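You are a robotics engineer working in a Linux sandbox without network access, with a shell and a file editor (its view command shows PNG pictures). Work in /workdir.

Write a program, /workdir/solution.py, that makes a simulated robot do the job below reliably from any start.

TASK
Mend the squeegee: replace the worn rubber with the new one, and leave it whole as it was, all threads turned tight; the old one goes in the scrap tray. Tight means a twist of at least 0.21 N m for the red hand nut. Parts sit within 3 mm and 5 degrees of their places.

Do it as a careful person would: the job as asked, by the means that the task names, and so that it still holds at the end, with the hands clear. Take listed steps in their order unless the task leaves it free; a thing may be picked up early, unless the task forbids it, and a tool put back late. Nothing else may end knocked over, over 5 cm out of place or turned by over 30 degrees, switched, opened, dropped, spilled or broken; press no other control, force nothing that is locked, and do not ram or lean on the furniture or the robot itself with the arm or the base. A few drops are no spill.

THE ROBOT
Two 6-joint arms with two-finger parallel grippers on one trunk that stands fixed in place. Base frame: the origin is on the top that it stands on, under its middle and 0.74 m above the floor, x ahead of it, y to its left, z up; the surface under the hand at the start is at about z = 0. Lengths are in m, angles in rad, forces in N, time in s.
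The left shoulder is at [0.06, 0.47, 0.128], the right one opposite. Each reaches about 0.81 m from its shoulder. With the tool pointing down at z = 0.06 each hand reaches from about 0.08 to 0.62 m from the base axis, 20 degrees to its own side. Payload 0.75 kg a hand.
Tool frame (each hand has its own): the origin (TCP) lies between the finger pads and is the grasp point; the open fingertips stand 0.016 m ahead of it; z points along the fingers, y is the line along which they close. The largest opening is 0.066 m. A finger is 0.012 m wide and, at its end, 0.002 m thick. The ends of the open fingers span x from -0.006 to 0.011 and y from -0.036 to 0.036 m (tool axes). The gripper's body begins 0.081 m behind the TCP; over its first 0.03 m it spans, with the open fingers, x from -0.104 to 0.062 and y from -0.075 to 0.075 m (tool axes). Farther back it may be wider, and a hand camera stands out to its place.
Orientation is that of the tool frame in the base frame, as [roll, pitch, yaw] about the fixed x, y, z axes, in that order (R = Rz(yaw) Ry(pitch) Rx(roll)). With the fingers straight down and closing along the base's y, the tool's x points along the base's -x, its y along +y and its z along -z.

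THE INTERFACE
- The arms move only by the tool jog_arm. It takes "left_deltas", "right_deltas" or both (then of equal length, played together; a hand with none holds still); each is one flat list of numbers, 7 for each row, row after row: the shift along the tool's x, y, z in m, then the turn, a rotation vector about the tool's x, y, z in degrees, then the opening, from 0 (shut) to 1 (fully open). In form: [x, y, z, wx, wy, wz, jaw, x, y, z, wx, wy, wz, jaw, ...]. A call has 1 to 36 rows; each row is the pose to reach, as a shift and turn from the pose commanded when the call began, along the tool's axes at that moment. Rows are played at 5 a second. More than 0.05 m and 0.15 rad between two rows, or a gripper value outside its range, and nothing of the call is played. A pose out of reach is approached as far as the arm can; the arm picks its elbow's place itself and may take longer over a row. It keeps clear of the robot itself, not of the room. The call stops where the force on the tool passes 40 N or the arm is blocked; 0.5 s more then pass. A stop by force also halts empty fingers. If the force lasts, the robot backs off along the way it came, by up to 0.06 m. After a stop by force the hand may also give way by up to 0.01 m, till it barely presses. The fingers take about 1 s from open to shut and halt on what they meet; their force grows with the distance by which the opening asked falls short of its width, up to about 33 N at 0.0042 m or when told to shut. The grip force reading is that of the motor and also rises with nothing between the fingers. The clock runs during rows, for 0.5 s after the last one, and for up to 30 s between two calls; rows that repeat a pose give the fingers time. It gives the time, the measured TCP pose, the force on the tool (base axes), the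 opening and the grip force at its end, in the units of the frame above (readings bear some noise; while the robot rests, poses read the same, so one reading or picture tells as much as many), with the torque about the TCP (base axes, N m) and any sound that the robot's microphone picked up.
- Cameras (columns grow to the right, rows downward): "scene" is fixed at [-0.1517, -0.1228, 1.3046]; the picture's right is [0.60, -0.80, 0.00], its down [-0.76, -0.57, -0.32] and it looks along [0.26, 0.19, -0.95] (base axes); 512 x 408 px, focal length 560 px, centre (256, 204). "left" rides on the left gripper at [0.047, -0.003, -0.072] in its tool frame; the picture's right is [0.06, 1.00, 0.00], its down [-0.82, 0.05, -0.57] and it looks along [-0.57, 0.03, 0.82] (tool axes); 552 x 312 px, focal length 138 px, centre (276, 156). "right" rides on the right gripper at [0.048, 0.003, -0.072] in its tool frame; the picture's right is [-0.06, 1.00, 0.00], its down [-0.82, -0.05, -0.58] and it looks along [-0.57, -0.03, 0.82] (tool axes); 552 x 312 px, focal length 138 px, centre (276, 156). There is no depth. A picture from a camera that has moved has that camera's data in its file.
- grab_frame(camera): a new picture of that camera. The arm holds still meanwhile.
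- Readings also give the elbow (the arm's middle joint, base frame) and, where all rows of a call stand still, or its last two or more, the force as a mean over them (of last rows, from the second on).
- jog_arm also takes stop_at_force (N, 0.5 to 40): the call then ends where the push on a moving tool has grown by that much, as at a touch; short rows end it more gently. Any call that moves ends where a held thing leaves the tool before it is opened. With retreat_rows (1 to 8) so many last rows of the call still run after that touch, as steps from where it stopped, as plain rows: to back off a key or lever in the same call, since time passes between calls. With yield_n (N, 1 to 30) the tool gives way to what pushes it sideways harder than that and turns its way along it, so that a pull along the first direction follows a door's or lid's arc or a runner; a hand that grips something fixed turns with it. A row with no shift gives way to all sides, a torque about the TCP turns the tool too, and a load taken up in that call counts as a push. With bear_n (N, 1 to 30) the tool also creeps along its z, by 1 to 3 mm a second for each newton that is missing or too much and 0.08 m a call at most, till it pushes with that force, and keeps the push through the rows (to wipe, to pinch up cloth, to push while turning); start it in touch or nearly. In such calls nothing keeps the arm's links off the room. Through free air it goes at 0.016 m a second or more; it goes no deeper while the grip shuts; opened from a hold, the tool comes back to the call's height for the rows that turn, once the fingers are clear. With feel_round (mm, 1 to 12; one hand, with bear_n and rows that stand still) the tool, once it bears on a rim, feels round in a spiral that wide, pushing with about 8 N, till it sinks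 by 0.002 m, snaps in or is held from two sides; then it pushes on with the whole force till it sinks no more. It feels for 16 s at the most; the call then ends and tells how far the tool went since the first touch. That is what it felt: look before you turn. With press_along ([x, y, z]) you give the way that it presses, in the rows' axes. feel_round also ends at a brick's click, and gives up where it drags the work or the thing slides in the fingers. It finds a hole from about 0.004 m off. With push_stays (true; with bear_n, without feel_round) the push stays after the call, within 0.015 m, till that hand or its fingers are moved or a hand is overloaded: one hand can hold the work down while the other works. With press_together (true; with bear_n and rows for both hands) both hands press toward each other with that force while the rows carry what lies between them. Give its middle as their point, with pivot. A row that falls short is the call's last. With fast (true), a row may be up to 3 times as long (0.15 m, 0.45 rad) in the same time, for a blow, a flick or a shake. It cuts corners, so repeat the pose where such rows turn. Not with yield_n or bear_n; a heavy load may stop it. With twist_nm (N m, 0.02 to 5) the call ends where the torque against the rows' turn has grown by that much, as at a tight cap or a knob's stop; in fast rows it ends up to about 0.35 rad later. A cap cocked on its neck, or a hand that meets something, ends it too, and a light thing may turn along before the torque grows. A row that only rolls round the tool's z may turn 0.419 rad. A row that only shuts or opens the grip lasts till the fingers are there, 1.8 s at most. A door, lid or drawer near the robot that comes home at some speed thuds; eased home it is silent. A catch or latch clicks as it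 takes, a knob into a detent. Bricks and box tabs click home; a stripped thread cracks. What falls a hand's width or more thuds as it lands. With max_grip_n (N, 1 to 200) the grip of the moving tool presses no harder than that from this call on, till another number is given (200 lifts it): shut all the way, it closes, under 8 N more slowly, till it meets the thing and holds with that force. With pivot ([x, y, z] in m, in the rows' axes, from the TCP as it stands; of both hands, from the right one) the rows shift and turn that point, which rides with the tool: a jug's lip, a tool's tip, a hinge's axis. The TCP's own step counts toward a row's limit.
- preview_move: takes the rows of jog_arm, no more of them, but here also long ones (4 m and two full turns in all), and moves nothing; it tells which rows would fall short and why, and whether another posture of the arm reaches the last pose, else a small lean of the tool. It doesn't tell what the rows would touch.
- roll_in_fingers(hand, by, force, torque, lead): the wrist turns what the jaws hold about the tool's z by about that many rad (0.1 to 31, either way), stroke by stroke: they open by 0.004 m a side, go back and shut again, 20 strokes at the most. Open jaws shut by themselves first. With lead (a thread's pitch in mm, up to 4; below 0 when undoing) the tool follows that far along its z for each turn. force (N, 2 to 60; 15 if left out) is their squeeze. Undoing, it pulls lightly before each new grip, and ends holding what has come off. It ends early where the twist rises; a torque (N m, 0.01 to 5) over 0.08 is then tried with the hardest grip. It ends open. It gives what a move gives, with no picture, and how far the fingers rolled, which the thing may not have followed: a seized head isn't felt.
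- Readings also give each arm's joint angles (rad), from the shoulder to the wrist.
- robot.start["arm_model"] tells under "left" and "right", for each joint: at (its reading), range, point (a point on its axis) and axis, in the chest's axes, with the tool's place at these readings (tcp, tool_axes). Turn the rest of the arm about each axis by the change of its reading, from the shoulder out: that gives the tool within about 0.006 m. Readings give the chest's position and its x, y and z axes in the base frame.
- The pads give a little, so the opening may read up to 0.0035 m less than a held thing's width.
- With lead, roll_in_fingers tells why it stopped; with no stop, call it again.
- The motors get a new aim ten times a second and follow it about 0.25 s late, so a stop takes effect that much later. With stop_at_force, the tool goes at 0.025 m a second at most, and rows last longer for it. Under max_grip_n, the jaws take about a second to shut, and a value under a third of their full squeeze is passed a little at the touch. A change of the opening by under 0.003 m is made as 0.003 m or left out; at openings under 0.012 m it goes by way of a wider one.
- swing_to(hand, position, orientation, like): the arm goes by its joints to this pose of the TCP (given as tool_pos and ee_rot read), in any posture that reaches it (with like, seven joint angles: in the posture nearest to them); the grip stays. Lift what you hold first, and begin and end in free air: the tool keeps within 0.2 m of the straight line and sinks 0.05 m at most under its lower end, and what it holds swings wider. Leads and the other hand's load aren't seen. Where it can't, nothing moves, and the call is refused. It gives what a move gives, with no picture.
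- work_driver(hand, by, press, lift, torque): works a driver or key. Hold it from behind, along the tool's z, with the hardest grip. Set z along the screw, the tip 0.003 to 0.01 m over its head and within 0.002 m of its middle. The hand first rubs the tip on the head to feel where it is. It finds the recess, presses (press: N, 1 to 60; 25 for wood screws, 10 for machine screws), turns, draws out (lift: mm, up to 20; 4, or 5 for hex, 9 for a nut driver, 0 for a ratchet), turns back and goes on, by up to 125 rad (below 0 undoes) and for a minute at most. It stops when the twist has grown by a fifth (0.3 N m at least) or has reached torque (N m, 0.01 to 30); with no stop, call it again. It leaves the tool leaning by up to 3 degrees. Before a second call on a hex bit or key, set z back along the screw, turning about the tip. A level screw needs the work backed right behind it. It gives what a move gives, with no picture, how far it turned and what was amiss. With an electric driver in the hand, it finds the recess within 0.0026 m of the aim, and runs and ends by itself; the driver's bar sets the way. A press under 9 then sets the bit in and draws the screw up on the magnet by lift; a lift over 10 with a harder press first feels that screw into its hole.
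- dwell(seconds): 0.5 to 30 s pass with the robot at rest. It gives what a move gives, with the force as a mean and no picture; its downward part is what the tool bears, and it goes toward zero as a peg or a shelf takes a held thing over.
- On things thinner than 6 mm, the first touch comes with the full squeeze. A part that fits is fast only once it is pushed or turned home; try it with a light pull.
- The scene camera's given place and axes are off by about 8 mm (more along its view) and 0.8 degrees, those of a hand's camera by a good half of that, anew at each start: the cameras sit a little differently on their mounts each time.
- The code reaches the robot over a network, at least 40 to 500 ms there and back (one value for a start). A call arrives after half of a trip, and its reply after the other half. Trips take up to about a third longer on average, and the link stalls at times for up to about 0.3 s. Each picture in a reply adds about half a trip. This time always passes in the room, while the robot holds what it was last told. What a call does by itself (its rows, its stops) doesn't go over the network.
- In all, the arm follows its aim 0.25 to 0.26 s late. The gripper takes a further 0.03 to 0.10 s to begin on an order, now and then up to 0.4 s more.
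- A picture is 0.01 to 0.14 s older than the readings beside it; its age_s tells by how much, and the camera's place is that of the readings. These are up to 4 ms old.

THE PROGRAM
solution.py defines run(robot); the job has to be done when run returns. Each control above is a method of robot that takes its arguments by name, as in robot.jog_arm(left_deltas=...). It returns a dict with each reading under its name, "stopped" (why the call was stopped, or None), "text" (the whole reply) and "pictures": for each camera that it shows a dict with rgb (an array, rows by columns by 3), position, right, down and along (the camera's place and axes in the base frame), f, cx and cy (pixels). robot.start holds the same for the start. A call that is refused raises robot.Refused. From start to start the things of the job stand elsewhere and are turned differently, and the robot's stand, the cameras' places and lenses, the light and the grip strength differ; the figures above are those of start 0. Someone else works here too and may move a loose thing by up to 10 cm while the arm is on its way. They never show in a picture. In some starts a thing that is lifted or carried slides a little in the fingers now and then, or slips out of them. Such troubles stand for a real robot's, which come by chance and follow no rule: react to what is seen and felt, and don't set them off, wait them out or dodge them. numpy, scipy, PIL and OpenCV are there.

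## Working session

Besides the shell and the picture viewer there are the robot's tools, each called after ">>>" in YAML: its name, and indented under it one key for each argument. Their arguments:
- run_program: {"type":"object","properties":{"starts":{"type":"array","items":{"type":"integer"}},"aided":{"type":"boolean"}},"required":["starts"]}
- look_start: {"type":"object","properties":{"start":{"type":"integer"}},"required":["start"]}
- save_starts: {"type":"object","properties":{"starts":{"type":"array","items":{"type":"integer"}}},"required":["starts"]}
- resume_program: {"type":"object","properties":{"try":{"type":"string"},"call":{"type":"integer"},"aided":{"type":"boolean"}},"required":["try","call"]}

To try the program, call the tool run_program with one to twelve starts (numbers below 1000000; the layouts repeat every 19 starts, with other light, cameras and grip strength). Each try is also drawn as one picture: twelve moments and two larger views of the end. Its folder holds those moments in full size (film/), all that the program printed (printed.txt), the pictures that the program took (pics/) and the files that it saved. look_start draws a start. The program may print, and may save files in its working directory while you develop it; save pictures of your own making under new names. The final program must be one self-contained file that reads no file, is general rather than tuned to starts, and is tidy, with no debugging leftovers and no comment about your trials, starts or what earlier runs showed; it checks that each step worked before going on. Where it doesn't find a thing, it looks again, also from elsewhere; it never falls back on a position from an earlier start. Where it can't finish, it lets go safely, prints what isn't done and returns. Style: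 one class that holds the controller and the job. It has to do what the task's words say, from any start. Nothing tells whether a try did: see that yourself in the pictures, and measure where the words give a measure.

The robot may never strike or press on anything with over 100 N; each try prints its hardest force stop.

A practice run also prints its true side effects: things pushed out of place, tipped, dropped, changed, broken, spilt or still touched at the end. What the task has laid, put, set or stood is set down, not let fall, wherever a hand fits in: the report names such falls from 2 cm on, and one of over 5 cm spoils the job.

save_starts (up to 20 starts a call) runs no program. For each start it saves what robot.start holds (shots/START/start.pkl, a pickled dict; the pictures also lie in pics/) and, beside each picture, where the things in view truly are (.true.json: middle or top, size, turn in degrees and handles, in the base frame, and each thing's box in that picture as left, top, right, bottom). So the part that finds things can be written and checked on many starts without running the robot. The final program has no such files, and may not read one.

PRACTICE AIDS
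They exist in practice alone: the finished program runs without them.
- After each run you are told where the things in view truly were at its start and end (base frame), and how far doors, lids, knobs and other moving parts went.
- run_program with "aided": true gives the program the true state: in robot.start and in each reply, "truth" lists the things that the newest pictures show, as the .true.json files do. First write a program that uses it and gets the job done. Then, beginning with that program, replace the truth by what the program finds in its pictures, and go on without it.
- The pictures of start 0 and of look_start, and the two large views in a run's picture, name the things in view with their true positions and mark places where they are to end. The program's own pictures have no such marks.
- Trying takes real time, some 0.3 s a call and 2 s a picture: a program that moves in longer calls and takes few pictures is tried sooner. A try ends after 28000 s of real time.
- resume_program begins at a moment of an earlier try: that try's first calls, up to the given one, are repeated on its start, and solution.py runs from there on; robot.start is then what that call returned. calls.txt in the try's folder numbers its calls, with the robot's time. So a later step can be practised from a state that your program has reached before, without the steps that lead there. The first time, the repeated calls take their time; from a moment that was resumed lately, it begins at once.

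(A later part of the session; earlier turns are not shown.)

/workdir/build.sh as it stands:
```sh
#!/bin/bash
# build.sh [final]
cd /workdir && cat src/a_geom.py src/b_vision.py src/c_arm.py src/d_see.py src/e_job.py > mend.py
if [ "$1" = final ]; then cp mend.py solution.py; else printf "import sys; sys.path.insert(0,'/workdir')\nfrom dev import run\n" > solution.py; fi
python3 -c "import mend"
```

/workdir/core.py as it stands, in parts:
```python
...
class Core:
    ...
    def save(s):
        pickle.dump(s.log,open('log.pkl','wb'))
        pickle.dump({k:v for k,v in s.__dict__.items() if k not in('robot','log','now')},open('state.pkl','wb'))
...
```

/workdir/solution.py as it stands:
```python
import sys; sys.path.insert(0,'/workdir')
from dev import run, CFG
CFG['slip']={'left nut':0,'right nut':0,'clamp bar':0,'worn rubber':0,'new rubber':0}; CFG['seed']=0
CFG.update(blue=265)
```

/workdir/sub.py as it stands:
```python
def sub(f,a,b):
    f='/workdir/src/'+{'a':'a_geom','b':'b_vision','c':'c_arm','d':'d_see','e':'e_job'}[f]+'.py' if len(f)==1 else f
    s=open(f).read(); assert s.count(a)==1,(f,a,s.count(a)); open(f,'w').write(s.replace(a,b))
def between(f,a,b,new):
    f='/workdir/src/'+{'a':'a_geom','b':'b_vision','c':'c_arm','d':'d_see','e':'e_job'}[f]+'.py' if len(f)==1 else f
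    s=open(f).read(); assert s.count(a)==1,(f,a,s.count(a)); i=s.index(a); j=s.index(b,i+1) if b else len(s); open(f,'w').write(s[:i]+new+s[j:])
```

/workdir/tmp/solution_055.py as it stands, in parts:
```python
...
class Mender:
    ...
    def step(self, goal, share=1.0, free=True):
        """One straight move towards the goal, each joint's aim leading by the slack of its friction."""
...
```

```bash
cd /workdir && python3 - <<'E'
from sub import sub
sub('e', """                print(f'{step.__name__.replace("_", " ")} {" ".join(names)}: {trouble}')
        return False
""", """                print(f'{self.title(step, *names)}: {trouble}')
        return False

    @staticmethod
    def title(step, *names):
        return ' '.join([step.__name__.replace('_', ' '), *names])
""")
sub('e', """        undone = [' '.join([step.__name__.replace('_', ' '), *names]) for step, *names in steps]
        print('Not done: ' + ', '.join(undone) + '.' if undone else 'The squeegee is mended.')
""", """        undone = ', '.join(self.title(*step) for step in steps)
        print(f'Not done: {undone}.' if undone else 'The squeegee is mended.')
""")
E
./build.sh final && awk 'length>120' solution.py; diff tmp/solution_055.py solution.py; rm -rf tmp/src_v7; cp -r src tmp/src_v7; cp solution.py tmp/solution_v7.py
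```

```text
89a90
> BURNT = np.array([1.22, 1.16, 1])       # the table's colour by its blue, for pictures in which the rest is burnt out
203a205
> RIMS = {'grey': .012}       # the tray's floor may gleam, so only its rim counts
411a414
>     table = np.where(table > 250, np.maximum(table, table[2] * BURNT), table)
429,432c432,436
<         inside, around = beyond < 0, (beyond > .004) & (beyond < .015)
<         scores.append(sum(cv2.filter2D(image, -1, part / part.sum(), borderType=cv2.BORDER_CONSTANT)
<                           for image, part in ((1.5 * like - .5 * seen, inside), (-like, around))))
<     best, turn = np.max(scores, 0) * (grid[..., 0] < FAR + .08), np.argmax(scores, 0)
---
>         inside, around = (beyond < 0) & (beyond > -RIMS.get(stuff, 1)), (beyond > .004) & (beyond < .015)
>         near = grid[..., 0] - extent[1] / 2 * np.sin(yaw) < FAR + .08
>         scores.append(near * sum(cv2.filter2D(image, -1, part / part.sum(), borderType=cv2.BORDER_CONSTANT)
>                                  for image, part in ((1.5 * like - .5 * seen, inside), (-like, around))))
>     best, turn = np.max(scores, 0), np.argmax(scores, 0)
687c691
<             if owed > .006 or (owed > .0025 and force > np.median(forces) + 4.5):
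---
>             if owed > max(.006, 2.2 * stride) or (owed > .0025 and force > np.median(forces) + 4.5):
867c871
<         """Brings the camera over a point, or as near to it as is easy; if asked, with its wide way along a thing."""
---
>         """Brings the camera as near over a point as mast and leaflet allow; if asked, its wide way along a thing."""
870c874
<         point[0] = np.clip(point[0], .14, FAR + height / 3)
---
>         point[0] = np.clip(point[0], np.interp(abs(point[1]), (.09, .165), (.14, .02)), FAR + height / 3)
1481c1485
<                 print(f'{step.__name__.replace("_", " ")} {" ".join(names)}: {trouble}')
---
>                 print(f'{self.title(step, *names)}: {trouble}')
1483a1488,1491
>     @staticmethod
>     def title(step, *names):
>         return ' '.join([step.__name__.replace('_', ' '), *names])
> 
1493,1494c1501,1502
<         undone = [' '.join([step.__name__.replace('_', ' '), *names]) for step, *names in steps]
<         print('Not done: ' + ', '.join(undone) + '.' if undone else 'The squeegee is mended.')
---
>         undone = ', '.join(self.title(*step) for step in steps)
>         print(f'Not done: {undone}.' if undone else 'The squeegee is mended.')
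```

>>> run_program:
  starts: [4000,4001,4002,4003,4004,4005,4006,4007,4008,4009,4010,4011]

```text
start 4000: the program ran to its end; ended at 1078 s after 646 calls; force stops 0; side effects: none; picture: runs/066_start4000/film.png
truly, at the start (base frame, m): new rubber middle [0.151, -0.163, 0.005], turned -101.0 degrees; clamp bar middle [0.28, 0.0, 0.035], turned -90.0 degrees; red hand nut middle [0.28, 0.055, 0.049], turned -90.0 degrees; red hand nut middle [0.28, -0.055, 0.049], turned -90.0 degrees; worn rubber middle [0.268, 0.0, 0.025], turned -90.0 degrees; scrap tray top [0.217, 0.304, 0.004], turned -105.0 degrees; squeegee handle middle [0.31, 0.0, 0.032], turned -90.0 degrees; scrap tray middle [0.217, 0.304, 0.015], turned -105.0 degrees; leaflet middle [0.573, 0.03, 0.133], turned -94.0 degrees
truly, at the end (base frame, m): new rubber middle [0.269, 0.001, 0.024], turned -90.0 degrees; clamp bar middle [0.28, -0.001, 0.035], turned -90.0 degrees; red hand nut middle [0.281, 0.055, 0.049], turned -178.0 degrees; red hand nut middle [0.28, -0.055, 0.049], turned 94.0 degrees; worn rubber middle [0.217, 0.303, 0.009], turned -105.0 degrees; scrap tray top [0.217, 0.304, 0.004], turned -105.0 degrees; scrap tray middle [0.217, 0.304, 0.015], turned -105.0 degrees; squeegee handle middle [0.31, -0.001, 0.032], turned -91.0 degrees
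The squeegee is mended.

start 4001: the program ran to its end; ended at 1133 s after 617 calls; force stops 0; side effects: none; picture: runs/066_start4001/film.png
truly, at the start (base frame, m): new rubber middle [0.191, -0.219, 0.005], turned -125.0 degrees; clamp bar middle [0.28, 0.1, 0.035], turned -90.0 degrees; red hand nut middle [0.28, 0.155, 0.049], turned -90.0 degrees; red hand nut middle [0.28, 0.045, 0.049], turned -90.0 degrees; worn rubber middle [0.268, 0.1, 0.025], turned -90.0 degrees; scrap tray top [0.322, 0.396, 0.004], turned -76.0 degrees; squeegee handle middle [0.31, 0.1, 0.032], turned -90.0 degrees; scrap tray middle [0.322, 0.396, 0.015], turned -76.0 degrees; leaflet middle [0.578, 0.0, 0.133], turned -75.0 degrees
truly, at the end (base frame, m): new rubber middle [0.269, 0.102, 0.024], turned -91.0 degrees; clamp bar middle [0.281, 0.1, 0.035], turned -91.0 degrees; red hand nut middle [0.281, 0.156, 0.049], turned -81.0 degrees; red hand nut middle [0.28, 0.046, 0.049], turned -38.0 degrees; worn rubber middle [0.321, 0.396, 0.009], turned -77.0 degrees; scrap tray top [0.322, 0.396, 0.004], turned -76.0 degrees; scrap tray middle [0.322, 0.396, 0.015], turned -76.0 degrees; squeegee handle middle [0.31, 0.101, 0.032], turned -91.0 degrees
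The squeegee is mended.

start 4002: the program ran to its end; ended at 1248 s after 731 calls; force stops 0; side effects: none; picture: runs/066_start4002/film.png
truly, at the start (base frame, m): new rubber middle [0.164, -0.279, 0.005], turned -180.0 degrees; clamp bar middle [0.28, -0.1, 0.035], turned -90.0 degrees; red hand nut middle [0.28, -0.045, 0.049], turned -90.0 degrees; red hand nut middle [0.28, -0.155, 0.049], turned -90.0 degrees; worn rubber middle [0.268, -0.1, 0.025], turned -90.0 degrees; scrap tray top [0.35, 0.194, 0.004], turned -96.0 degrees; squeegee handle middle [0.31, -0.1, 0.032], turned -90.0 degrees; scrap tray middle [0.35, 0.194, 0.015], turned -96.0 degrees; leaflet middle [0.571, -0.05, 0.133], turned -102.0 degrees
truly, at the end (base frame, m): new rubber middle [0.269, -0.098, 0.024], turned -91.0 degrees; clamp bar middle [0.281, -0.098, 0.035], turned -91.0 degrees; red hand nut middle [0.281, -0.044, 0.049], turned 84.0 degrees; red hand nut middle [0.279, -0.154, 0.049], turned 37.0 degrees; worn rubber middle [0.351, 0.194, 0.009], turned 84.0 degrees; scrap tray top [0.351, 0.194, 0.004], turned -96.0 degrees; scrap tray middle [0.351, 0.194, 0.015], turned -96.0 degrees; squeegee handle middle [0.31, -0.1, 0.032], turned -91.0 degrees
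take off clamp bar: the clamp bar slipped out of the fingers
put on new rubber: the new rubber slipped out of the fingers
The squeegee is mended.

start 4003: the program ran to its end; ended at 1406 s after 708 calls; force stops 0; side effects: none; picture: runs/066_start4003/film.png
truly, at the start (base frame, m): new rubber middle [0.265, -0.263, 0.005], turned -47.0 degrees; clamp bar middle [0.28, 0.0, 0.035], turned -90.0 degrees; red hand nut middle [0.28, 0.055, 0.049], turned -90.0 degrees; red hand nut middle [0.28, -0.055, 0.049], turned -90.0 degrees; worn rubber middle [0.268, 0.0, 0.025], turned -90.0 degrees; scrap tray top [0.325, 0.341, 0.004], turned -117.0 degrees; squeegee handle middle [0.31, 0.0, 0.032], turned -90.0 degrees; leaflet middle [0.558, -0.124, 0.133], turned -89.0 degrees; scrap tray middle [0.325, 0.341, 0.015], turned -117.0 degrees
truly, at the end (base frame, m): new rubber middle [0.269, 0.001, 0.024], turned -91.0 degrees; clamp bar middle [0.279, 0.001, 0.035], turned -91.0 degrees; red hand nut middle [0.281, 0.055, 0.049], turned 11.0 degrees; red hand nut middle [0.279, -0.055, 0.049], turned 100.0 degrees; worn rubber middle [0.325, 0.342, 0.009], turned 63.0 degrees; scrap tray top [0.325, 0.341, 0.004], turned -117.0 degrees; scrap tray middle [0.325, 0.341, 0.015], turned -117.0 degrees; leaflet middle [0.558, -0.124, 0.133], turned -89.0 degrees; squeegee handle middle [0.31, 0.0, 0.032], turned -91.0 degrees
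take off clamp bar: the clamp bar slipped out of the fingers
The squeegee is mended.

start 4004: the program ran to its end; ended at 1187 s after 665 calls; force stops 0; side effects: none; picture: runs/066_start4004/film.png
truly, at the start (base frame, m): new rubber middle [0.069, -0.261, 0.005], turned -152.0 degrees; clamp bar middle [0.28, -0.1, 0.035], turned -90.0 degrees; red hand nut middle [0.28, -0.045, 0.049], turned -90.0 degrees; red hand nut middle [0.28, -0.155, 0.049], turned -90.0 degrees; worn rubber middle [0.268, -0.1, 0.025], turned -90.0 degrees; scrap tray top [0.329, 0.204, 0.004], turned -95.0 degrees; squeegee handle middle [0.31, -0.1, 0.032], turned -90.0 degrees; leaflet middle [0.529, -0.081, 0.133], turned -94.0 degrees; scrap tray middle [0.329, 0.204, 0.015], turned -95.0 degrees
truly, at the end (base frame, m): new rubber middle [0.268, -0.098, 0.024], turned -91.0 degrees; clamp bar middle [0.28, -0.098, 0.035], turned -91.0 degrees; red hand nut middle [0.281, -0.044, 0.049], turned 80.0 degrees; red hand nut middle [0.28, -0.154, 0.049], turned -153.0 degrees; worn rubber middle [0.328, 0.204, 0.009], turned 85.0 degrees; scrap tray top [0.33, 0.204, 0.004], turned -95.0 degrees; scrap tray middle [0.33, 0.204, 0.015], turned -95.0 degrees; squeegee handle middle [0.31, -0.099, 0.032], turned -91.0 degrees; leaflet middle [0.529, -0.081, 0.133], turned -94.0 degrees
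The squeegee is mended.

start 4005: the program ran to its end; ended at 1100 s after 649 calls; force stops 0; side effects: none; picture: runs/066_start4005/film.png
truly, at the start (base frame, m): new rubber middle [0.394, -0.336, 0.005], turned -22.0 degrees; clamp bar middle [0.28, 0.0, 0.035], turned -90.0 degrees; red hand nut middle [0.28, 0.055, 0.049], turned -90.0 degrees; red hand nut middle [0.28, -0.055, 0.049], turned -90.0 degrees; worn rubber middle [0.268, 0.0, 0.025], turned -90.0 degrees; scrap tray top [0.257, 0.283, 0.004], turned -72.0 degrees; squeegee handle middle [0.31, 0.0, 0.032], turned -90.0 degrees; leaflet middle [0.538, 0.103, 0.133], turned -70.0 degrees; scrap tray middle [0.257, 0.283, 0.015], turned -72.0 degrees
truly, at the end (base frame, m): new rubber middle [0.268, 0.002, 0.024], turned -91.0 degrees; clamp bar middle [0.28, 0.002, 0.035], turned -91.0 degrees; red hand nut middle [0.281, 0.056, 0.049], turned 0.0 degrees; red hand nut middle [0.28, -0.054, 0.049], turned 69.0 degrees; worn rubber middle [0.258, 0.282, 0.009], turned -72.0 degrees; scrap tray top [0.258, 0.282, 0.004], turned -72.0 degrees; scrap tray middle [0.258, 0.282, 0.015], turned -72.0 degrees; leaflet middle [0.538, 0.103, 0.133], turned -70.0 degrees; squeegee handle middle [0.31, 0.001, 0.032], turned -91.0 degrees
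The squeegee is mended.

start 4006: the program ran to its end; ended at 1338 s after 669 calls; force stops 0; side effects: none; picture: runs/066_start4006/film.png
truly, at the start (base frame, m): new rubber middle [0.223, -0.274, 0.005], turned -132.0 degrees; clamp bar middle [0.23, 0.05, 0.035], turned -90.0 degrees; red hand nut middle [0.23, 0.105, 0.049], turned -90.0 degrees; red hand nut middle [0.23, -0.005, 0.049], turned -90.0 degrees; worn rubber middle [0.218, 0.05, 0.025], turned -90.0 degrees; scrap tray top [0.253, 0.386, 0.004], turned -116.0 degrees; leaflet middle [0.503, -0.042, 0.133], turned -106.0 degrees; squeegee handle middle [0.26, 0.05, 0.032], turned -90.0 degrees; scrap tray middle [0.253, 0.386, 0.015], turned -116.0 degrees
truly, at the end (base frame, m): new rubber middle [0.218, 0.05, 0.024], turned -91.0 degrees; clamp bar middle [0.23, 0.049, 0.035], turned -90.0 degrees; red hand nut middle [0.231, 0.105, 0.049], turned -32.0 degrees; red hand nut middle [0.229, -0.005, 0.049], turned 138.0 degrees; worn rubber middle [0.252, 0.387, 0.009], turned 64.0 degrees; scrap tray top [0.252, 0.386, 0.004], turned -116.0 degrees; scrap tray middle [0.252, 0.386, 0.015], turned -116.0 degrees; squeegee handle middle [0.26, 0.049, 0.032], turned -91.0 degrees; leaflet middle [0.503, -0.042, 0.133], turned -106.0 degrees; blue ink tub middle [0.68, -0.41, 0.04], turned -78.0 degrees; yellow ink tub middle [0.65, -0.54, 0.04], turned -110.0 degrees
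The squeegee is mended.

start 4007: the program ran to its end; ended at 1023 s after 637 calls; force stops 0; side effects: none; picture: runs/066_start4007/film.png
truly, at the start (base frame, m): new rubber middle [0.36, -0.32, 0.005], turned -8.0 degrees; clamp bar middle [0.23, -0.05, 0.035], turned -90.0 degrees; red hand nut middle [0.23, 0.005, 0.049], turned -90.0 degrees; red hand nut middle [0.23, -0.105, 0.049], turned -90.0 degrees; worn rubber middle [0.218, -0.05, 0.025], turned -90.0 degrees; scrap tray top [0.266, 0.261, 0.004], turned -84.0 degrees; leaflet middle [0.528, 0.029, 0.133], turned -88.0 degrees; squeegee handle middle [0.26, -0.05, 0.032], turned -90.0 degrees; scrap tray middle [0.266, 0.261, 0.015], turned -84.0 degrees
truly, at the end (base frame, m): new rubber middle [0.219, -0.049, 0.024], turned -91.0 degrees; clamp bar middle [0.23, -0.048, 0.035], turned -90.0 degrees; red hand nut middle [0.231, 0.006, 0.049], turned -36.0 degrees; red hand nut middle [0.23, -0.104, 0.049], turned 129.0 degrees; worn rubber middle [0.266, 0.261, 0.009], turned -83.0 degrees; scrap tray top [0.267, 0.261, 0.004], turned -84.0 degrees; scrap tray middle [0.267, 0.261, 0.015], turned -84.0 degrees; squeegee handle middle [0.26, -0.049, 0.032], turned -91.0 degrees
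The squeegee is mended.

start 4008: the program ran to its end; ended at 1216 s after 693 calls; force stops 0; side effects: none; picture: runs/066_start4008/film.png
truly, at the start (base frame, m): new rubber middle [0.18, -0.298, 0.005], turned -119.0 degrees; clamp bar middle [0.28, 0.0, 0.035], turned -90.0 degrees; red hand nut middle [0.28, 0.055, 0.049], turned -90.0 degrees; red hand nut middle [0.28, -0.055, 0.049], turned -90.0 degrees; worn rubber middle [0.268, 0.0, 0.025], turned -90.0 degrees; scrap tray top [0.262, 0.316, 0.004], turned -112.0 degrees; squeegee handle middle [0.31, 0.0, 0.032], turned -90.0 degrees; scrap tray middle [0.262, 0.316, 0.015], turned -112.0 degrees; leaflet middle [0.588, -0.031, 0.133], turned -105.0 degrees
truly, at the end (base frame, m): new rubber middle [0.269, 0.002, 0.024], turned -90.0 degrees; clamp bar middle [0.28, 0.001, 0.035], turned -90.0 degrees; red hand nut middle [0.28, 0.056, 0.049], turned -93.0 degrees; red hand nut middle [0.28, -0.054, 0.049], turned 94.0 degrees; worn rubber middle [0.262, 0.314, 0.009], turned -113.0 degrees; scrap tray top [0.264, 0.316, 0.004], turned -112.0 degrees; scrap tray middle [0.264, 0.316, 0.015], turned -112.0 degrees; squeegee handle middle [0.31, 0.001, 0.032], turned -90.0 degrees
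The squeegee is mended.

start 4009: the program ran to its end; ended at 1223 s after 636 calls; force stops 0; side effects: none; picture: runs/066_start4009/film.png
truly, at the start (base frame, m): new rubber middle [0.221, -0.138, 0.005], turned -168.0 degrees; clamp bar middle [0.23, 0.1, 0.035], turned -90.0 degrees; red hand nut middle [0.23, 0.155, 0.049], turned -90.0 degrees; red hand nut middle [0.23, 0.045, 0.049], turned -90.0 degrees; worn rubber middle [0.218, 0.1, 0.025], turned -90.0 degrees; scrap tray top [0.238, 0.424, 0.004], turned -93.0 degrees; yellow ink tub middle [0.65, -0.49, 0.04], turned -110.0 degrees; blue ink tub middle [0.68, -0.36, 0.04], turned -78.0 degrees; scrap tray middle [0.238, 0.424, 0.015], turned -93.0 degrees; squeegee handle middle [0.26, 0.1, 0.032], turned -90.0 degrees
truly, at the end (base frame, m): new rubber middle [0.219, 0.1, 0.025], turned -91.0 degrees; clamp bar middle [0.231, 0.1, 0.035], turned -90.0 degrees; red hand nut middle [0.231, 0.155, 0.049], turned 6.0 degrees; red hand nut middle [0.23, 0.045, 0.049], turned -41.0 degrees; worn rubber middle [0.239, 0.423, 0.009], turned -93.0 degrees; scrap tray top [0.239, 0.424, 0.004], turned -93.0 degrees; scrap tray middle [0.239, 0.424, 0.015], turned -93.0 degrees; squeegee handle middle [0.26, 0.1, 0.032], turned -91.0 degrees; yellow ink tub middle [0.65, -0.49, 0.04], turned -110.0 degrees
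The squeegee is mended.

start 4010: the program ran to its end; ended at 1126 s after 663 calls; force stops 0; side effects: none; picture: runs/066_start4010/film.png
truly, at the start (base frame, m): new rubber middle [0.157, -0.292, 0.005], turned -34.0 degrees; clamp bar middle [0.23, -0.05, 0.035], turned -90.0 degrees; red hand nut middle [0.23, 0.005, 0.049], turned -90.0 degrees; red hand nut middle [0.23, -0.105, 0.049], turned -90.0 degrees; worn rubber middle [0.218, -0.05, 0.025], turned -90.0 degrees; scrap tray top [0.243, 0.225, 0.004], turned -84.0 degrees; leaflet middle [0.508, -0.135, 0.133], turned -100.0 degrees; squeegee handle middle [0.26, -0.05, 0.032], turned -90.0 degrees; scrap tray middle [0.243, 0.225, 0.015], turned -84.0 degrees
truly, at the end (base frame, m): new rubber middle [0.218, -0.049, 0.024], turned -90.0 degrees; clamp bar middle [0.23, -0.049, 0.035], turned -90.0 degrees; red hand nut middle [0.231, 0.006, 0.049], turned -158.0 degrees; red hand nut middle [0.23, -0.104, 0.049], turned 96.0 degrees; worn rubber middle [0.243, 0.223, 0.009], turned -84.0 degrees; scrap tray top [0.244, 0.223, 0.004], turned -84.0 degrees; scrap tray middle [0.244, 0.223, 0.015], turned -84.0 degrees; leaflet middle [0.508, -0.135, 0.133], turned -100.0 degrees; squeegee handle middle [0.26, -0.049, 0.032], turned -90.0 degrees
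The squeegee is mended.

start 4011: the program ran to its end; ended at 1317 s after 623 calls; force stops 0; side effects: none; picture: runs/066_start4011/film.png
truly, at the start (base frame, m): new rubber middle [0.106, -0.129, 0.005], turned -21.0 degrees; clamp bar middle [0.28, 0.1, 0.035], turned -90.0 degrees; red hand nut middle [0.28, 0.155, 0.049], turned -90.0 degrees; red hand nut middle [0.28, 0.045, 0.049], turned -90.0 degrees; worn rubber middle [0.268, 0.1, 0.025], turned -90.0 degrees; scrap tray top [0.299, 0.376, 0.004], turned -89.0 degrees; yellow ink tub middle [0.7, -0.49, 0.04], turned -110.0 degrees; scrap tray middle [0.299, 0.376, 0.015], turned -89.0 degrees; blue ink tub middle [0.73, -0.36, 0.04], turned -78.0 degrees; squeegee handle middle [0.31, 0.1, 0.032], turned -90.0 degrees
truly, at the end (base frame, m): new rubber middle [0.269, 0.101, 0.024], turned -90.0 degrees; clamp bar middle [0.281, 0.099, 0.035], turned -90.0 degrees; red hand nut middle [0.281, 0.155, 0.049], turned -34.0 degrees; red hand nut middle [0.28, 0.045, 0.049], turned 6.0 degrees; worn rubber middle [0.3, 0.375, 0.009], turned -88.0 degrees; scrap tray top [0.3, 0.376, 0.004], turned -89.0 degrees; scrap tray middle [0.3, 0.376, 0.015], turned -89.0 degrees; squeegee handle middle [0.311, 0.099, 0.032], turned -90.0 degrees
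The squeegee is mended.
```

>>> run_program:
  starts: [4012,4013,4014,4015,4016,4017,4018,4019,4020,4021,4022,4023]

```text
start 4012: the program ran to its end; ended at 1106 s after 712 calls; force stops 0; side effects: none; picture: runs/067_start4012/film.png
truly, at the start (base frame, m): new rubber middle [0.13, -0.181, 0.005], turned 111.0 degrees; clamp bar middle [0.23, -0.05, 0.035], turned -90.0 degrees; red hand nut middle [0.23, 0.005, 0.049], turned -90.0 degrees; red hand nut middle [0.23, -0.105, 0.049], turned -90.0 degrees; worn rubber middle [0.218, -0.05, 0.025], turned -90.0 degrees; scrap tray top [0.212, 0.279, 0.004], turned -104.0 degrees; squeegee handle middle [0.26, -0.05, 0.032], turned -90.0 degrees; leaflet middle [0.532, -0.008, 0.133], turned -87.0 degrees; scrap tray middle [0.212, 0.279, 0.015], turned -104.0 degrees
truly, at the end (base frame, m): new rubber middle [0.218, -0.049, 0.024], turned -90.0 degrees; clamp bar middle [0.23, -0.048, 0.035], turned -90.0 degrees; red hand nut middle [0.231, 0.006, 0.049], turned -147.0 degrees; red hand nut middle [0.23, -0.104, 0.049], turned 147.0 degrees; worn rubber middle [0.211, 0.278, 0.009], turned -104.0 degrees; scrap tray top [0.213, 0.277, 0.004], turned -104.0 degrees; scrap tray middle [0.213, 0.277, 0.015], turned -104.0 degrees; squeegee handle middle [0.26, -0.049, 0.032], turned -90.0 degrees
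The squeegee is mended.

start 4013: the program ran to its end; ended at 1146 s after 664 calls; force stops 0; side effects: none; picture: runs/067_start4013/film.png
truly, at the start (base frame, m): new rubber middle [0.144, -0.197, 0.005], turned 130.0 degrees; clamp bar middle [0.28, 0.0, 0.035], turned -90.0 degrees; red hand nut middle [0.28, 0.055, 0.049], turned -90.0 degrees; red hand nut middle [0.28, -0.055, 0.049], turned -90.0 degrees; worn rubber middle [0.268, 0.0, 0.025], turned -90.0 degrees; scrap tray top [0.313, 0.307, 0.004], turned -65.0 degrees; squeegee handle middle [0.31, 0.0, 0.032], turned -90.0 degrees; scrap tray middle [0.313, 0.307, 0.015], turned -65.0 degrees; leaflet middle [0.613, 0.049, 0.133], turned -99.0 degrees
truly, at the end (base frame, m): new rubber middle [0.269, 0.002, 0.024], turned -91.0 degrees; clamp bar middle [0.28, 0.002, 0.035], turned -91.0 degrees; red hand nut middle [0.281, 0.056, 0.049], turned 0.0 degrees; red hand nut middle [0.28, -0.054, 0.049], turned 68.0 degrees; worn rubber middle [0.313, 0.307, 0.009], turned -66.0 degrees; scrap tray top [0.313, 0.308, 0.004], turned -65.0 degrees; scrap tray middle [0.313, 0.308, 0.015], turned -65.0 degrees; squeegee handle middle [0.31, 0.001, 0.032], turned -91.0 degrees
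The squeegee is mended.

start 4014: the program ran to its end; ended at 1181 s after 635 calls; force stops 0; side effects: none; picture: runs/067_start4014/film.png
truly, at the start (base frame, m): new rubber middle [0.16, -0.177, 0.005], turned -82.0 degrees; clamp bar middle [0.28, -0.1, 0.035], turned -90.0 degrees; red hand nut middle [0.28, -0.045, 0.049], turned -90.0 degrees; red hand nut middle [0.28, -0.155, 0.049], turned -90.0 degrees; worn rubber middle [0.268, -0.1, 0.025], turned -90.0 degrees; scrap tray top [0.168, 0.184, 0.004], turned -70.0 degrees; squeegee handle middle [0.31, -0.1, 0.032], turned -90.0 degrees; scrap tray middle [0.168, 0.184, 0.015], turned -70.0 degrees; leaflet middle [0.6, -0.078, 0.133], turned -78.0 degrees
truly, at the end (base frame, m): new rubber middle [0.269, -0.098, 0.024], turned -91.0 degrees; clamp bar middle [0.281, -0.098, 0.035], turned -91.0 degrees; red hand nut middle [0.281, -0.044, 0.049], turned 80.0 degrees; red hand nut middle [0.28, -0.154, 0.049], turned 91.0 degrees; worn rubber middle [0.167, 0.186, 0.009], turned 109.0 degrees; scrap tray top [0.168, 0.184, 0.004], turned -70.0 degrees; scrap tray middle [0.168, 0.184, 0.015], turned -70.0 degrees; squeegee handle middle [0.31, -0.099, 0.032], turned -91.0 degrees
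The squeegee is mended.

start 4015: the program ran to its end; ended at 1024 s after 643 calls; force stops 0; side effects: none; picture: runs/067_start4015/film.png
truly, at the start (base frame, m): new rubber middle [0.162, -0.225, 0.005], turned -111.0 degrees; clamp bar middle [0.28, 0.1, 0.035], turned -90.0 degrees; red hand nut middle [0.28, 0.155, 0.049], turned -90.0 degrees; red hand nut middle [0.28, 0.045, 0.049], turned -90.0 degrees; worn rubber middle [0.268, 0.1, 0.025], turned -90.0 degrees; scrap tray top [0.285, 0.401, 0.004], turned -81.0 degrees; squeegee handle middle [0.31, 0.1, 0.032], turned -90.0 degrees; leaflet middle [0.55, 0.021, 0.133], turned -79.0 degrees; scrap tray middle [0.285, 0.401, 0.015], turned -81.0 degrees
truly, at the end (base frame, m): new rubber middle [0.268, 0.1, 0.024], turned -90.0 degrees; clamp bar middle [0.281, 0.099, 0.035], turned -90.0 degrees; red hand nut middle [0.28, 0.154, 0.049], turned -50.0 degrees; red hand nut middle [0.28, 0.044, 0.049], turned 4.0 degrees; worn rubber middle [0.287, 0.4, 0.009], turned -81.0 degrees; scrap tray top [0.287, 0.4, 0.004], turned -81.0 degrees; scrap tray middle [0.287, 0.4, 0.015], turned -81.0 degrees; squeegee handle middle [0.31, 0.099, 0.032], turned -90.0 degrees
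The squeegee is mended.

start 4016: the program ran to its end; ended at 1063 s after 643 calls; force stops 0; side effects: none; picture: runs/067_start4016/film.png
truly, at the start (base frame, m): new rubber middle [0.174, -0.112, 0.005], turned -84.0 degrees; clamp bar middle [0.28, -0.1, 0.035], turned -90.0 degrees; red hand nut middle [0.28, -0.045, 0.049], turned -90.0 degrees; red hand nut middle [0.28, -0.155, 0.049], turned -90.0 degrees; worn rubber middle [0.268, -0.1, 0.025], turned -90.0 degrees; scrap tray top [0.198, 0.174, 0.004], turned -95.0 degrees; squeegee handle middle [0.31, -0.1, 0.032], turned -90.0 degrees; leaflet middle [0.511, -0.057, 0.133], turned -100.0 degrees; scrap tray middle [0.198, 0.174, 0.015], turned -95.0 degrees
truly, at the end (base frame, m): new rubber middle [0.269, -0.098, 0.024], turned -90.0 degrees; clamp bar middle [0.281, -0.098, 0.035], turned -91.0 degrees; red hand nut middle [0.281, -0.044, 0.049], turned 143.0 degrees; red hand nut middle [0.28, -0.154, 0.049], turned -157.0 degrees; worn rubber middle [0.199, 0.174, 0.009], turned 85.0 degrees; scrap tray top [0.199, 0.173, 0.004], turned -95.0 degrees; scrap tray middle [0.199, 0.173, 0.015], turned -95.0 degrees; squeegee handle middle [0.31, -0.099, 0.032], turned -90.0 degrees; leaflet middle [0.511, -0.057, 0.133], turned -100.0 degrees
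The squeegee is mended.

start 4017: the program ran to its end; ended at 1161 s after 710 calls; force stops 0; side effects: none; picture: runs/067_start4017/film.png
truly, at the start (base frame, m): new rubber middle [0.331, -0.478, 0.005], turned 129.0 degrees; clamp bar middle [0.28, -0.1, 0.035], turned -90.0 degrees; red hand nut middle [0.28, -0.045, 0.049], turned -90.0 degrees; red hand nut middle [0.28, -0.155, 0.049], turned -90.0 degrees; worn rubber middle [0.268, -0.1, 0.025], turned -90.0 degrees; scrap tray top [0.376, 0.221, 0.004], turned -96.0 degrees; squeegee handle middle [0.31, -0.1, 0.032], turned -90.0 degrees; scrap tray middle [0.376, 0.221, 0.015], turned -96.0 degrees; leaflet middle [0.601, -0.238, 0.133], turned -109.0 degrees
truly, at the end (base frame, m): new rubber middle [0.269, -0.098, 0.024], turned -91.0 degrees; clamp bar middle [0.28, -0.099, 0.035], turned -90.0 degrees; red hand nut middle [0.281, -0.044, 0.049], turned -148.0 degrees; red hand nut middle [0.279, -0.154, 0.049], turned 84.0 degrees; worn rubber middle [0.376, 0.221, 0.009], turned 84.0 degrees; scrap tray top [0.376, 0.22, 0.004], turned -96.0 degrees; scrap tray middle [0.376, 0.22, 0.015], turned -96.0 degrees; squeegee handle middle [0.31, -0.099, 0.032], turned -91.0 degrees; leaflet middle [0.601, -0.238, 0.133], turned -109.0 degrees
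The squeegee is mended.

start 4018: the program ran to its end; ended at 1026 s after 649 calls; force stops 0; side effects: none; picture: runs/067_start4018/film.png
truly, at the start (base frame, m): new rubber middle [0.362, -0.394, 0.005], turned -21.0 degrees; clamp bar middle [0.28, -0.1, 0.035], turned -90.0 degrees; red hand nut middle [0.28, -0.045, 0.049], turned -90.0 degrees; red hand nut middle [0.28, -0.155, 0.049], turned -90.0 degrees; worn rubber middle [0.268, -0.1, 0.025], turned -90.0 degrees; scrap tray top [0.173, 0.181, 0.004], turned -87.0 degrees; squeegee handle middle [0.31, -0.1, 0.032], turned -90.0 degrees; scrap tray middle [0.173, 0.181, 0.015], turned -87.0 degrees; leaflet middle [0.539, -0.074, 0.133], turned -77.0 degrees
truly, at the end (base frame, m): new rubber middle [0.269, -0.099, 0.024], turned -91.0 degrees; clamp bar middle [0.281, -0.099, 0.035], turned -91.0 degrees; red hand nut middle [0.281, -0.045, 0.049], turned 91.0 degrees; red hand nut middle [0.28, -0.155, 0.049], turned -146.0 degrees; worn rubber middle [0.171, 0.181, 0.009], turned 93.0 degrees; scrap tray top [0.173, 0.181, 0.004], turned -87.0 degrees; scrap tray middle [0.173, 0.181, 0.015], turned -87.0 degrees; squeegee handle middle [0.31, -0.101, 0.032], turned -91.0 degrees; leaflet middle [0.539, -0.074, 0.133], turned -77.0 degrees
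The squeegee is mended.

start 4019: the program ran to its end; ended at 1037 s after 635 calls; force stops 0; side effects: none; picture: runs/067_start4019/film.png
truly, at the start (base frame, m): new rubber middle [0.151, -0.163, 0.005], turned -101.0 degrees; clamp bar middle [0.28, 0.0, 0.035], turned -90.0 degrees; red hand nut middle [0.28, 0.055, 0.049], turned -90.0 degrees; red hand nut middle [0.28, -0.055, 0.049], turned -90.0 degrees; worn rubber middle [0.268, 0.0, 0.025], turned -90.0 degrees; scrap tray top [0.217, 0.304, 0.004], turned -105.0 degrees; squeegee handle middle [0.31, 0.0, 0.032], turned -90.0 degrees; scrap tray middle [0.217, 0.304, 0.015], turned -105.0 degrees; leaflet middle [0.573, 0.03, 0.133], turned -94.0 degrees
truly, at the end (base frame, m): new rubber middle [0.269, 0.002, 0.024], turned -91.0 degrees; clamp bar middle [0.28, 0.0, 0.035], turned -90.0 degrees; red hand nut middle [0.281, 0.056, 0.049], turned -13.0 degrees; red hand nut middle [0.279, -0.054, 0.049], turned 96.0 degrees; worn rubber middle [0.216, 0.305, 0.009], turned -106.0 degrees; scrap tray top [0.217, 0.304, 0.004], turned -105.0 degrees; scrap tray middle [0.217, 0.304, 0.015], turned -105.0 degrees; squeegee handle middle [0.31, 0.001, 0.032], turned -91.0 degrees
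The squeegee is mended.

start 4020: the program ran to its end; ended at 1065 s after 662 calls; force stops 0; side effects: none; picture: runs/067_start4020/film.png
truly, at the start (base frame, m): new rubber middle [0.191, -0.219, 0.005], turned -125.0 degrees; clamp bar middle [0.28, 0.1, 0.035], turned -90.0 degrees; red hand nut middle [0.28, 0.155, 0.049], turned -90.0 degrees; red hand nut middle [0.28, 0.045, 0.049], turned -90.0 degrees; worn rubber middle [0.268, 0.1, 0.025], turned -90.0 degrees; scrap tray top [0.322, 0.396, 0.004], turned -76.0 degrees; squeegee handle middle [0.31, 0.1, 0.032], turned -90.0 degrees; leaflet middle [0.578, 0.0, 0.133], turned -75.0 degrees; scrap tray middle [0.322, 0.396, 0.015], turned -76.0 degrees
truly, at the end (base frame, m): new rubber middle [0.269, 0.101, 0.024], turned -90.0 degrees; clamp bar middle [0.28, 0.1, 0.035], turned -90.0 degrees; red hand nut middle [0.28, 0.046, 0.049], turned -58.0 degrees; worn rubber middle [0.322, 0.395, 0.009], turned -77.0 degrees; scrap tray top [0.322, 0.396, 0.004], turned -76.0 degrees; scrap tray middle [0.322, 0.396, 0.015], turned -76.0 degrees; squeegee handle middle [0.31, 0.101, 0.032], turned -90.0 degrees
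The squeegee is mended.

start 4021: the program ran to its end; ended at 1090 s after 647 calls; force stops 0; side effects: none; picture: runs/067_start4021/film.png
truly, at the start (base frame, m): new rubber middle [0.164, -0.279, 0.005], turned -180.0 degrees; clamp bar middle [0.28, -0.1, 0.035], turned -90.0 degrees; red hand nut middle [0.28, -0.045, 0.049], turned -90.0 degrees; red hand nut middle [0.28, -0.155, 0.049], turned -90.0 degrees; worn rubber middle [0.268, -0.1, 0.025], turned -90.0 degrees; scrap tray top [0.35, 0.194, 0.004], turned -96.0 degrees; squeegee handle middle [0.31, -0.1, 0.032], turned -90.0 degrees; scrap tray middle [0.35, 0.194, 0.015], turned -96.0 degrees; leaflet middle [0.571, -0.05, 0.133], turned -102.0 degrees; blue ink tub middle [0.73, -0.56, 0.04], turned -78.0 degrees; yellow ink tub middle [0.7, -0.69, 0.04], turned -110.0 degrees
truly, at the end (base frame, m): new rubber middle [0.269, -0.098, 0.024], turned -91.0 degrees; clamp bar middle [0.28, -0.099, 0.035], turned -91.0 degrees; red hand nut middle [0.281, -0.044, 0.049], turned 83.0 degrees; red hand nut middle [0.28, -0.154, 0.049], turned 97.0 degrees; worn rubber middle [0.35, 0.194, 0.009], turned 84.0 degrees; scrap tray top [0.351, 0.193, 0.004], turned -96.0 degrees; scrap tray middle [0.351, 0.193, 0.015], turned -96.0 degrees; squeegee handle middle [0.31, -0.099, 0.032], turned -90.0 degrees
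The squeegee is mended.

start 4022: the program ran to its end; ended at 1284 s after 710 calls; force stops 0; side effects: none; picture: runs/067_start4022/film.png
truly, at the start (base frame, m): new rubber middle [0.265, -0.263, 0.005], turned -47.0 degrees; clamp bar middle [0.28, 0.0, 0.035], turned -90.0 degrees; red hand nut middle [0.28, 0.055, 0.049], turned -90.0 degrees; red hand nut middle [0.28, -0.055, 0.049], turned -90.0 degrees; worn rubber middle [0.268, 0.0, 0.025], turned -90.0 degrees; scrap tray top [0.325, 0.341, 0.004], turned -117.0 degrees; squeegee handle middle [0.31, 0.0, 0.032], turned -90.0 degrees; scrap tray middle [0.325, 0.341, 0.015], turned -117.0 degrees; leaflet middle [0.559, -0.124, 0.133], turned -89.0 degrees
truly, at the end (base frame, m): new rubber middle [0.269, 0.002, 0.024], turned -91.0 degrees; clamp bar middle [0.28, 0.002, 0.035], turned -91.0 degrees; red hand nut middle [0.281, 0.056, 0.049], turned -10.0 degrees; red hand nut middle [0.28, -0.054, 0.049], turned 66.0 degrees; worn rubber middle [0.325, 0.341, 0.009], turned 63.0 degrees; scrap tray top [0.325, 0.341, 0.004], turned -117.0 degrees; scrap tray middle [0.325, 0.341, 0.015], turned -117.0 degrees; leaflet middle [0.559, -0.124, 0.133], turned -89.0 degrees; squeegee handle middle [0.31, 0.001, 0.032], turned -91.0 degrees
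The squeegee is mended.

start 4023: the program ran to its end; ended at 1169 s after 646 calls; force stops 0; side effects: none; picture: runs/067_start4023/film.png
truly, at the start (base frame, m): new rubber middle [0.069, -0.261, 0.005], turned -152.0 degrees; clamp bar middle [0.28, -0.1, 0.035], turned -90.0 degrees; red hand nut middle [0.28, -0.045, 0.049], turned -90.0 degrees; red hand nut middle [0.28, -0.155, 0.049], turned -90.0 degrees; worn rubber middle [0.268, -0.1, 0.025], turned -90.0 degrees; scrap tray top [0.329, 0.204, 0.004], turned -95.0 degrees; squeegee handle middle [0.31, -0.1, 0.032], turned -90.0 degrees; leaflet middle [0.529, -0.081, 0.133], turned -94.0 degrees; scrap tray middle [0.329, 0.204, 0.015], turned -95.0 degrees
truly, at the end (base frame, m): new rubber middle [0.269, -0.1, 0.024], turned -90.0 degrees; clamp bar middle [0.28, -0.1, 0.035], turned -90.0 degrees; red hand nut middle [0.28, -0.046, 0.049], turned 100.0 degrees; red hand nut middle [0.28, -0.156, 0.049], turned -137.0 degrees; worn rubber middle [0.33, 0.204, 0.009], turned 85.0 degrees; scrap tray top [0.329, 0.203, 0.004], turned -95.0 degrees; scrap tray middle [0.329, 0.203, 0.015], turned -95.0 degrees; squeegee handle middle [0.31, -0.101, 0.032], turned -90.0 degrees; leaflet middle [0.529, -0.081, 0.133], turned -94.0 degrees
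The squeegee is mended.
```

```bash
cd /workdir && cmp solution.py tmp/solution_v7.py && echo same && wc -l solution.py && ls runs/067_start4020 && ls runs/067_start4020/film && ls runs/067_start4020/pics | tail -8 && tail -20 runs/067_start4020/printed.txt
```

```text
same
1506 solution.py
calls.txt
film
film.png
pics
printed.txt
solution.py
00_0s.png
01_41s.png
02_83s.png
03_125s.png
04_178s.png
05_250s.png
06_386s.png
07_535s.png
08_696s.png
09_815s.png
10_958s.png
11_1065s.png
690_left.json
690_left.png
700_left.json
700_left.png
714_left.json
714_left.png
716_left.json
716_left.png
The squeegee is mended.
```

View /workdir/runs/067_start4020/film.png

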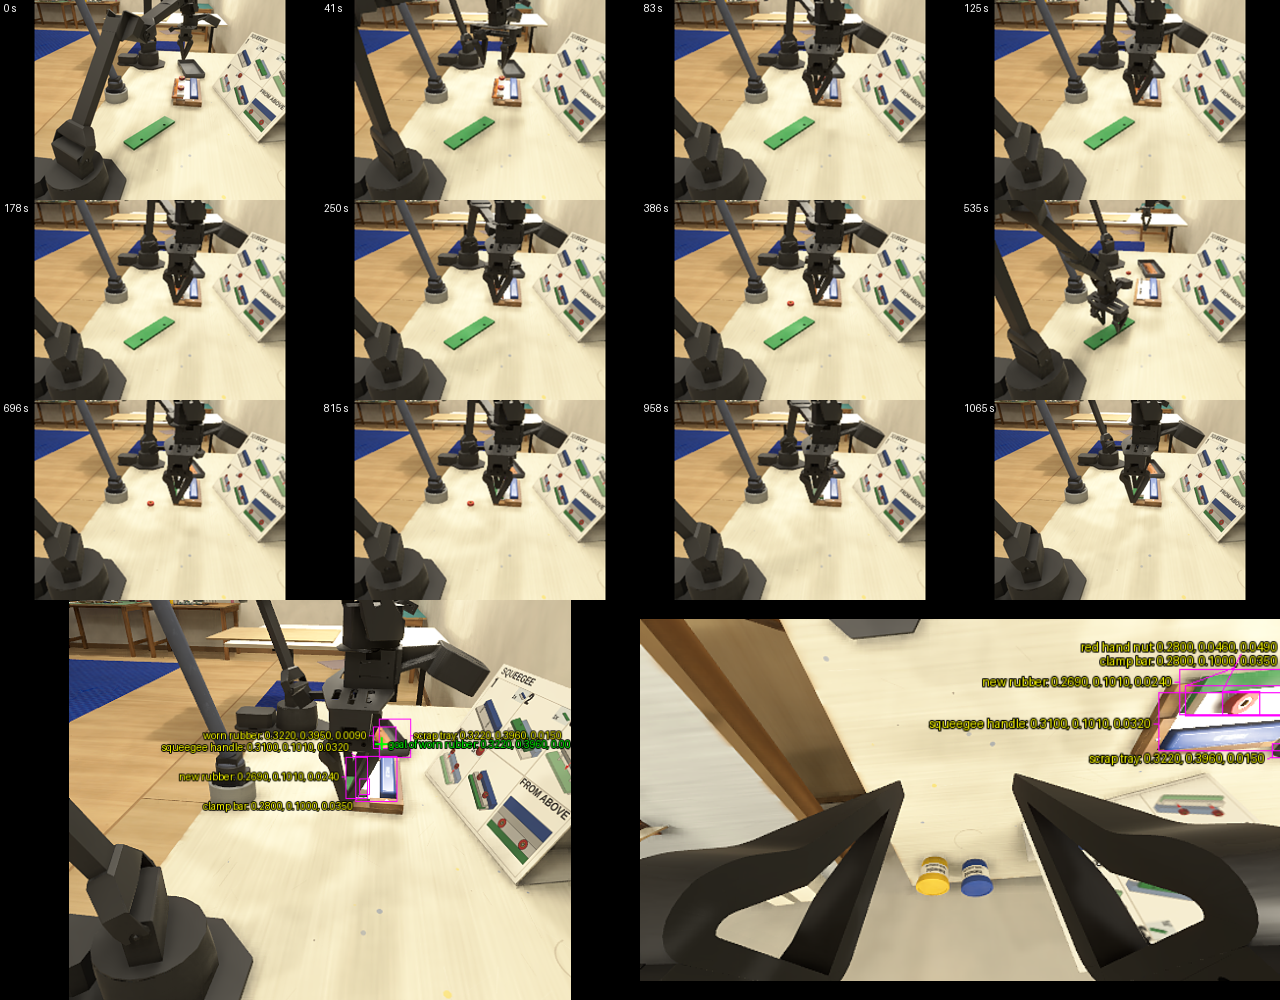

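```bash
cd /workdir && tail -25 runs/067_start4020/calls.txt | cut -c1-200; python3 -c "
from PIL import Image
ims=[Image.open(f'runs/067_start4020/pics/{n}_left.png').convert('RGB') for n in (690,700,714,716)]
w,h=ims[0].size
m=Image.new('RGB',(2*w,2*h))
for i,im in enumerate(ims): m.paste(im,((i%2)*w,(i//2)*h))
m=m.resize((int(2*w*1.4),int(2*h*1.4)),Image.LANCZOS)
m.save('tmp/end4020.png')
"
```

```text
638 1018.7 s jog_arm
639 1020.1 s jog_arm
640 1026.4 s jog_arm
641 1027.5 s jog_arm
642 1028.9 s jog_arm
643 1032.8 s jog_arm
644 1032.9 s grab_frame
645 1034.8 s jog_arm
646 1035.9 s jog_arm
647 1036.9 s jog_arm
648 1038.0 s jog_arm
649 1039.1 s jog_arm
650 1040.7 s jog_arm
651 1047.7 s jog_arm
652 1050.1 s jog_arm
653 1051.1 s jog_arm
654 1052.2 s jog_arm
655 1053.2 s jog_arm
656 1054.3 s jog_arm
657 1055.7 s jog_arm
658 1055.9 s grab_frame
659 1058.2 s jog_arm
660 1058.3 s grab_frame
661 1064.0 s jog_arm
662 1064.8 s jog_arm
```

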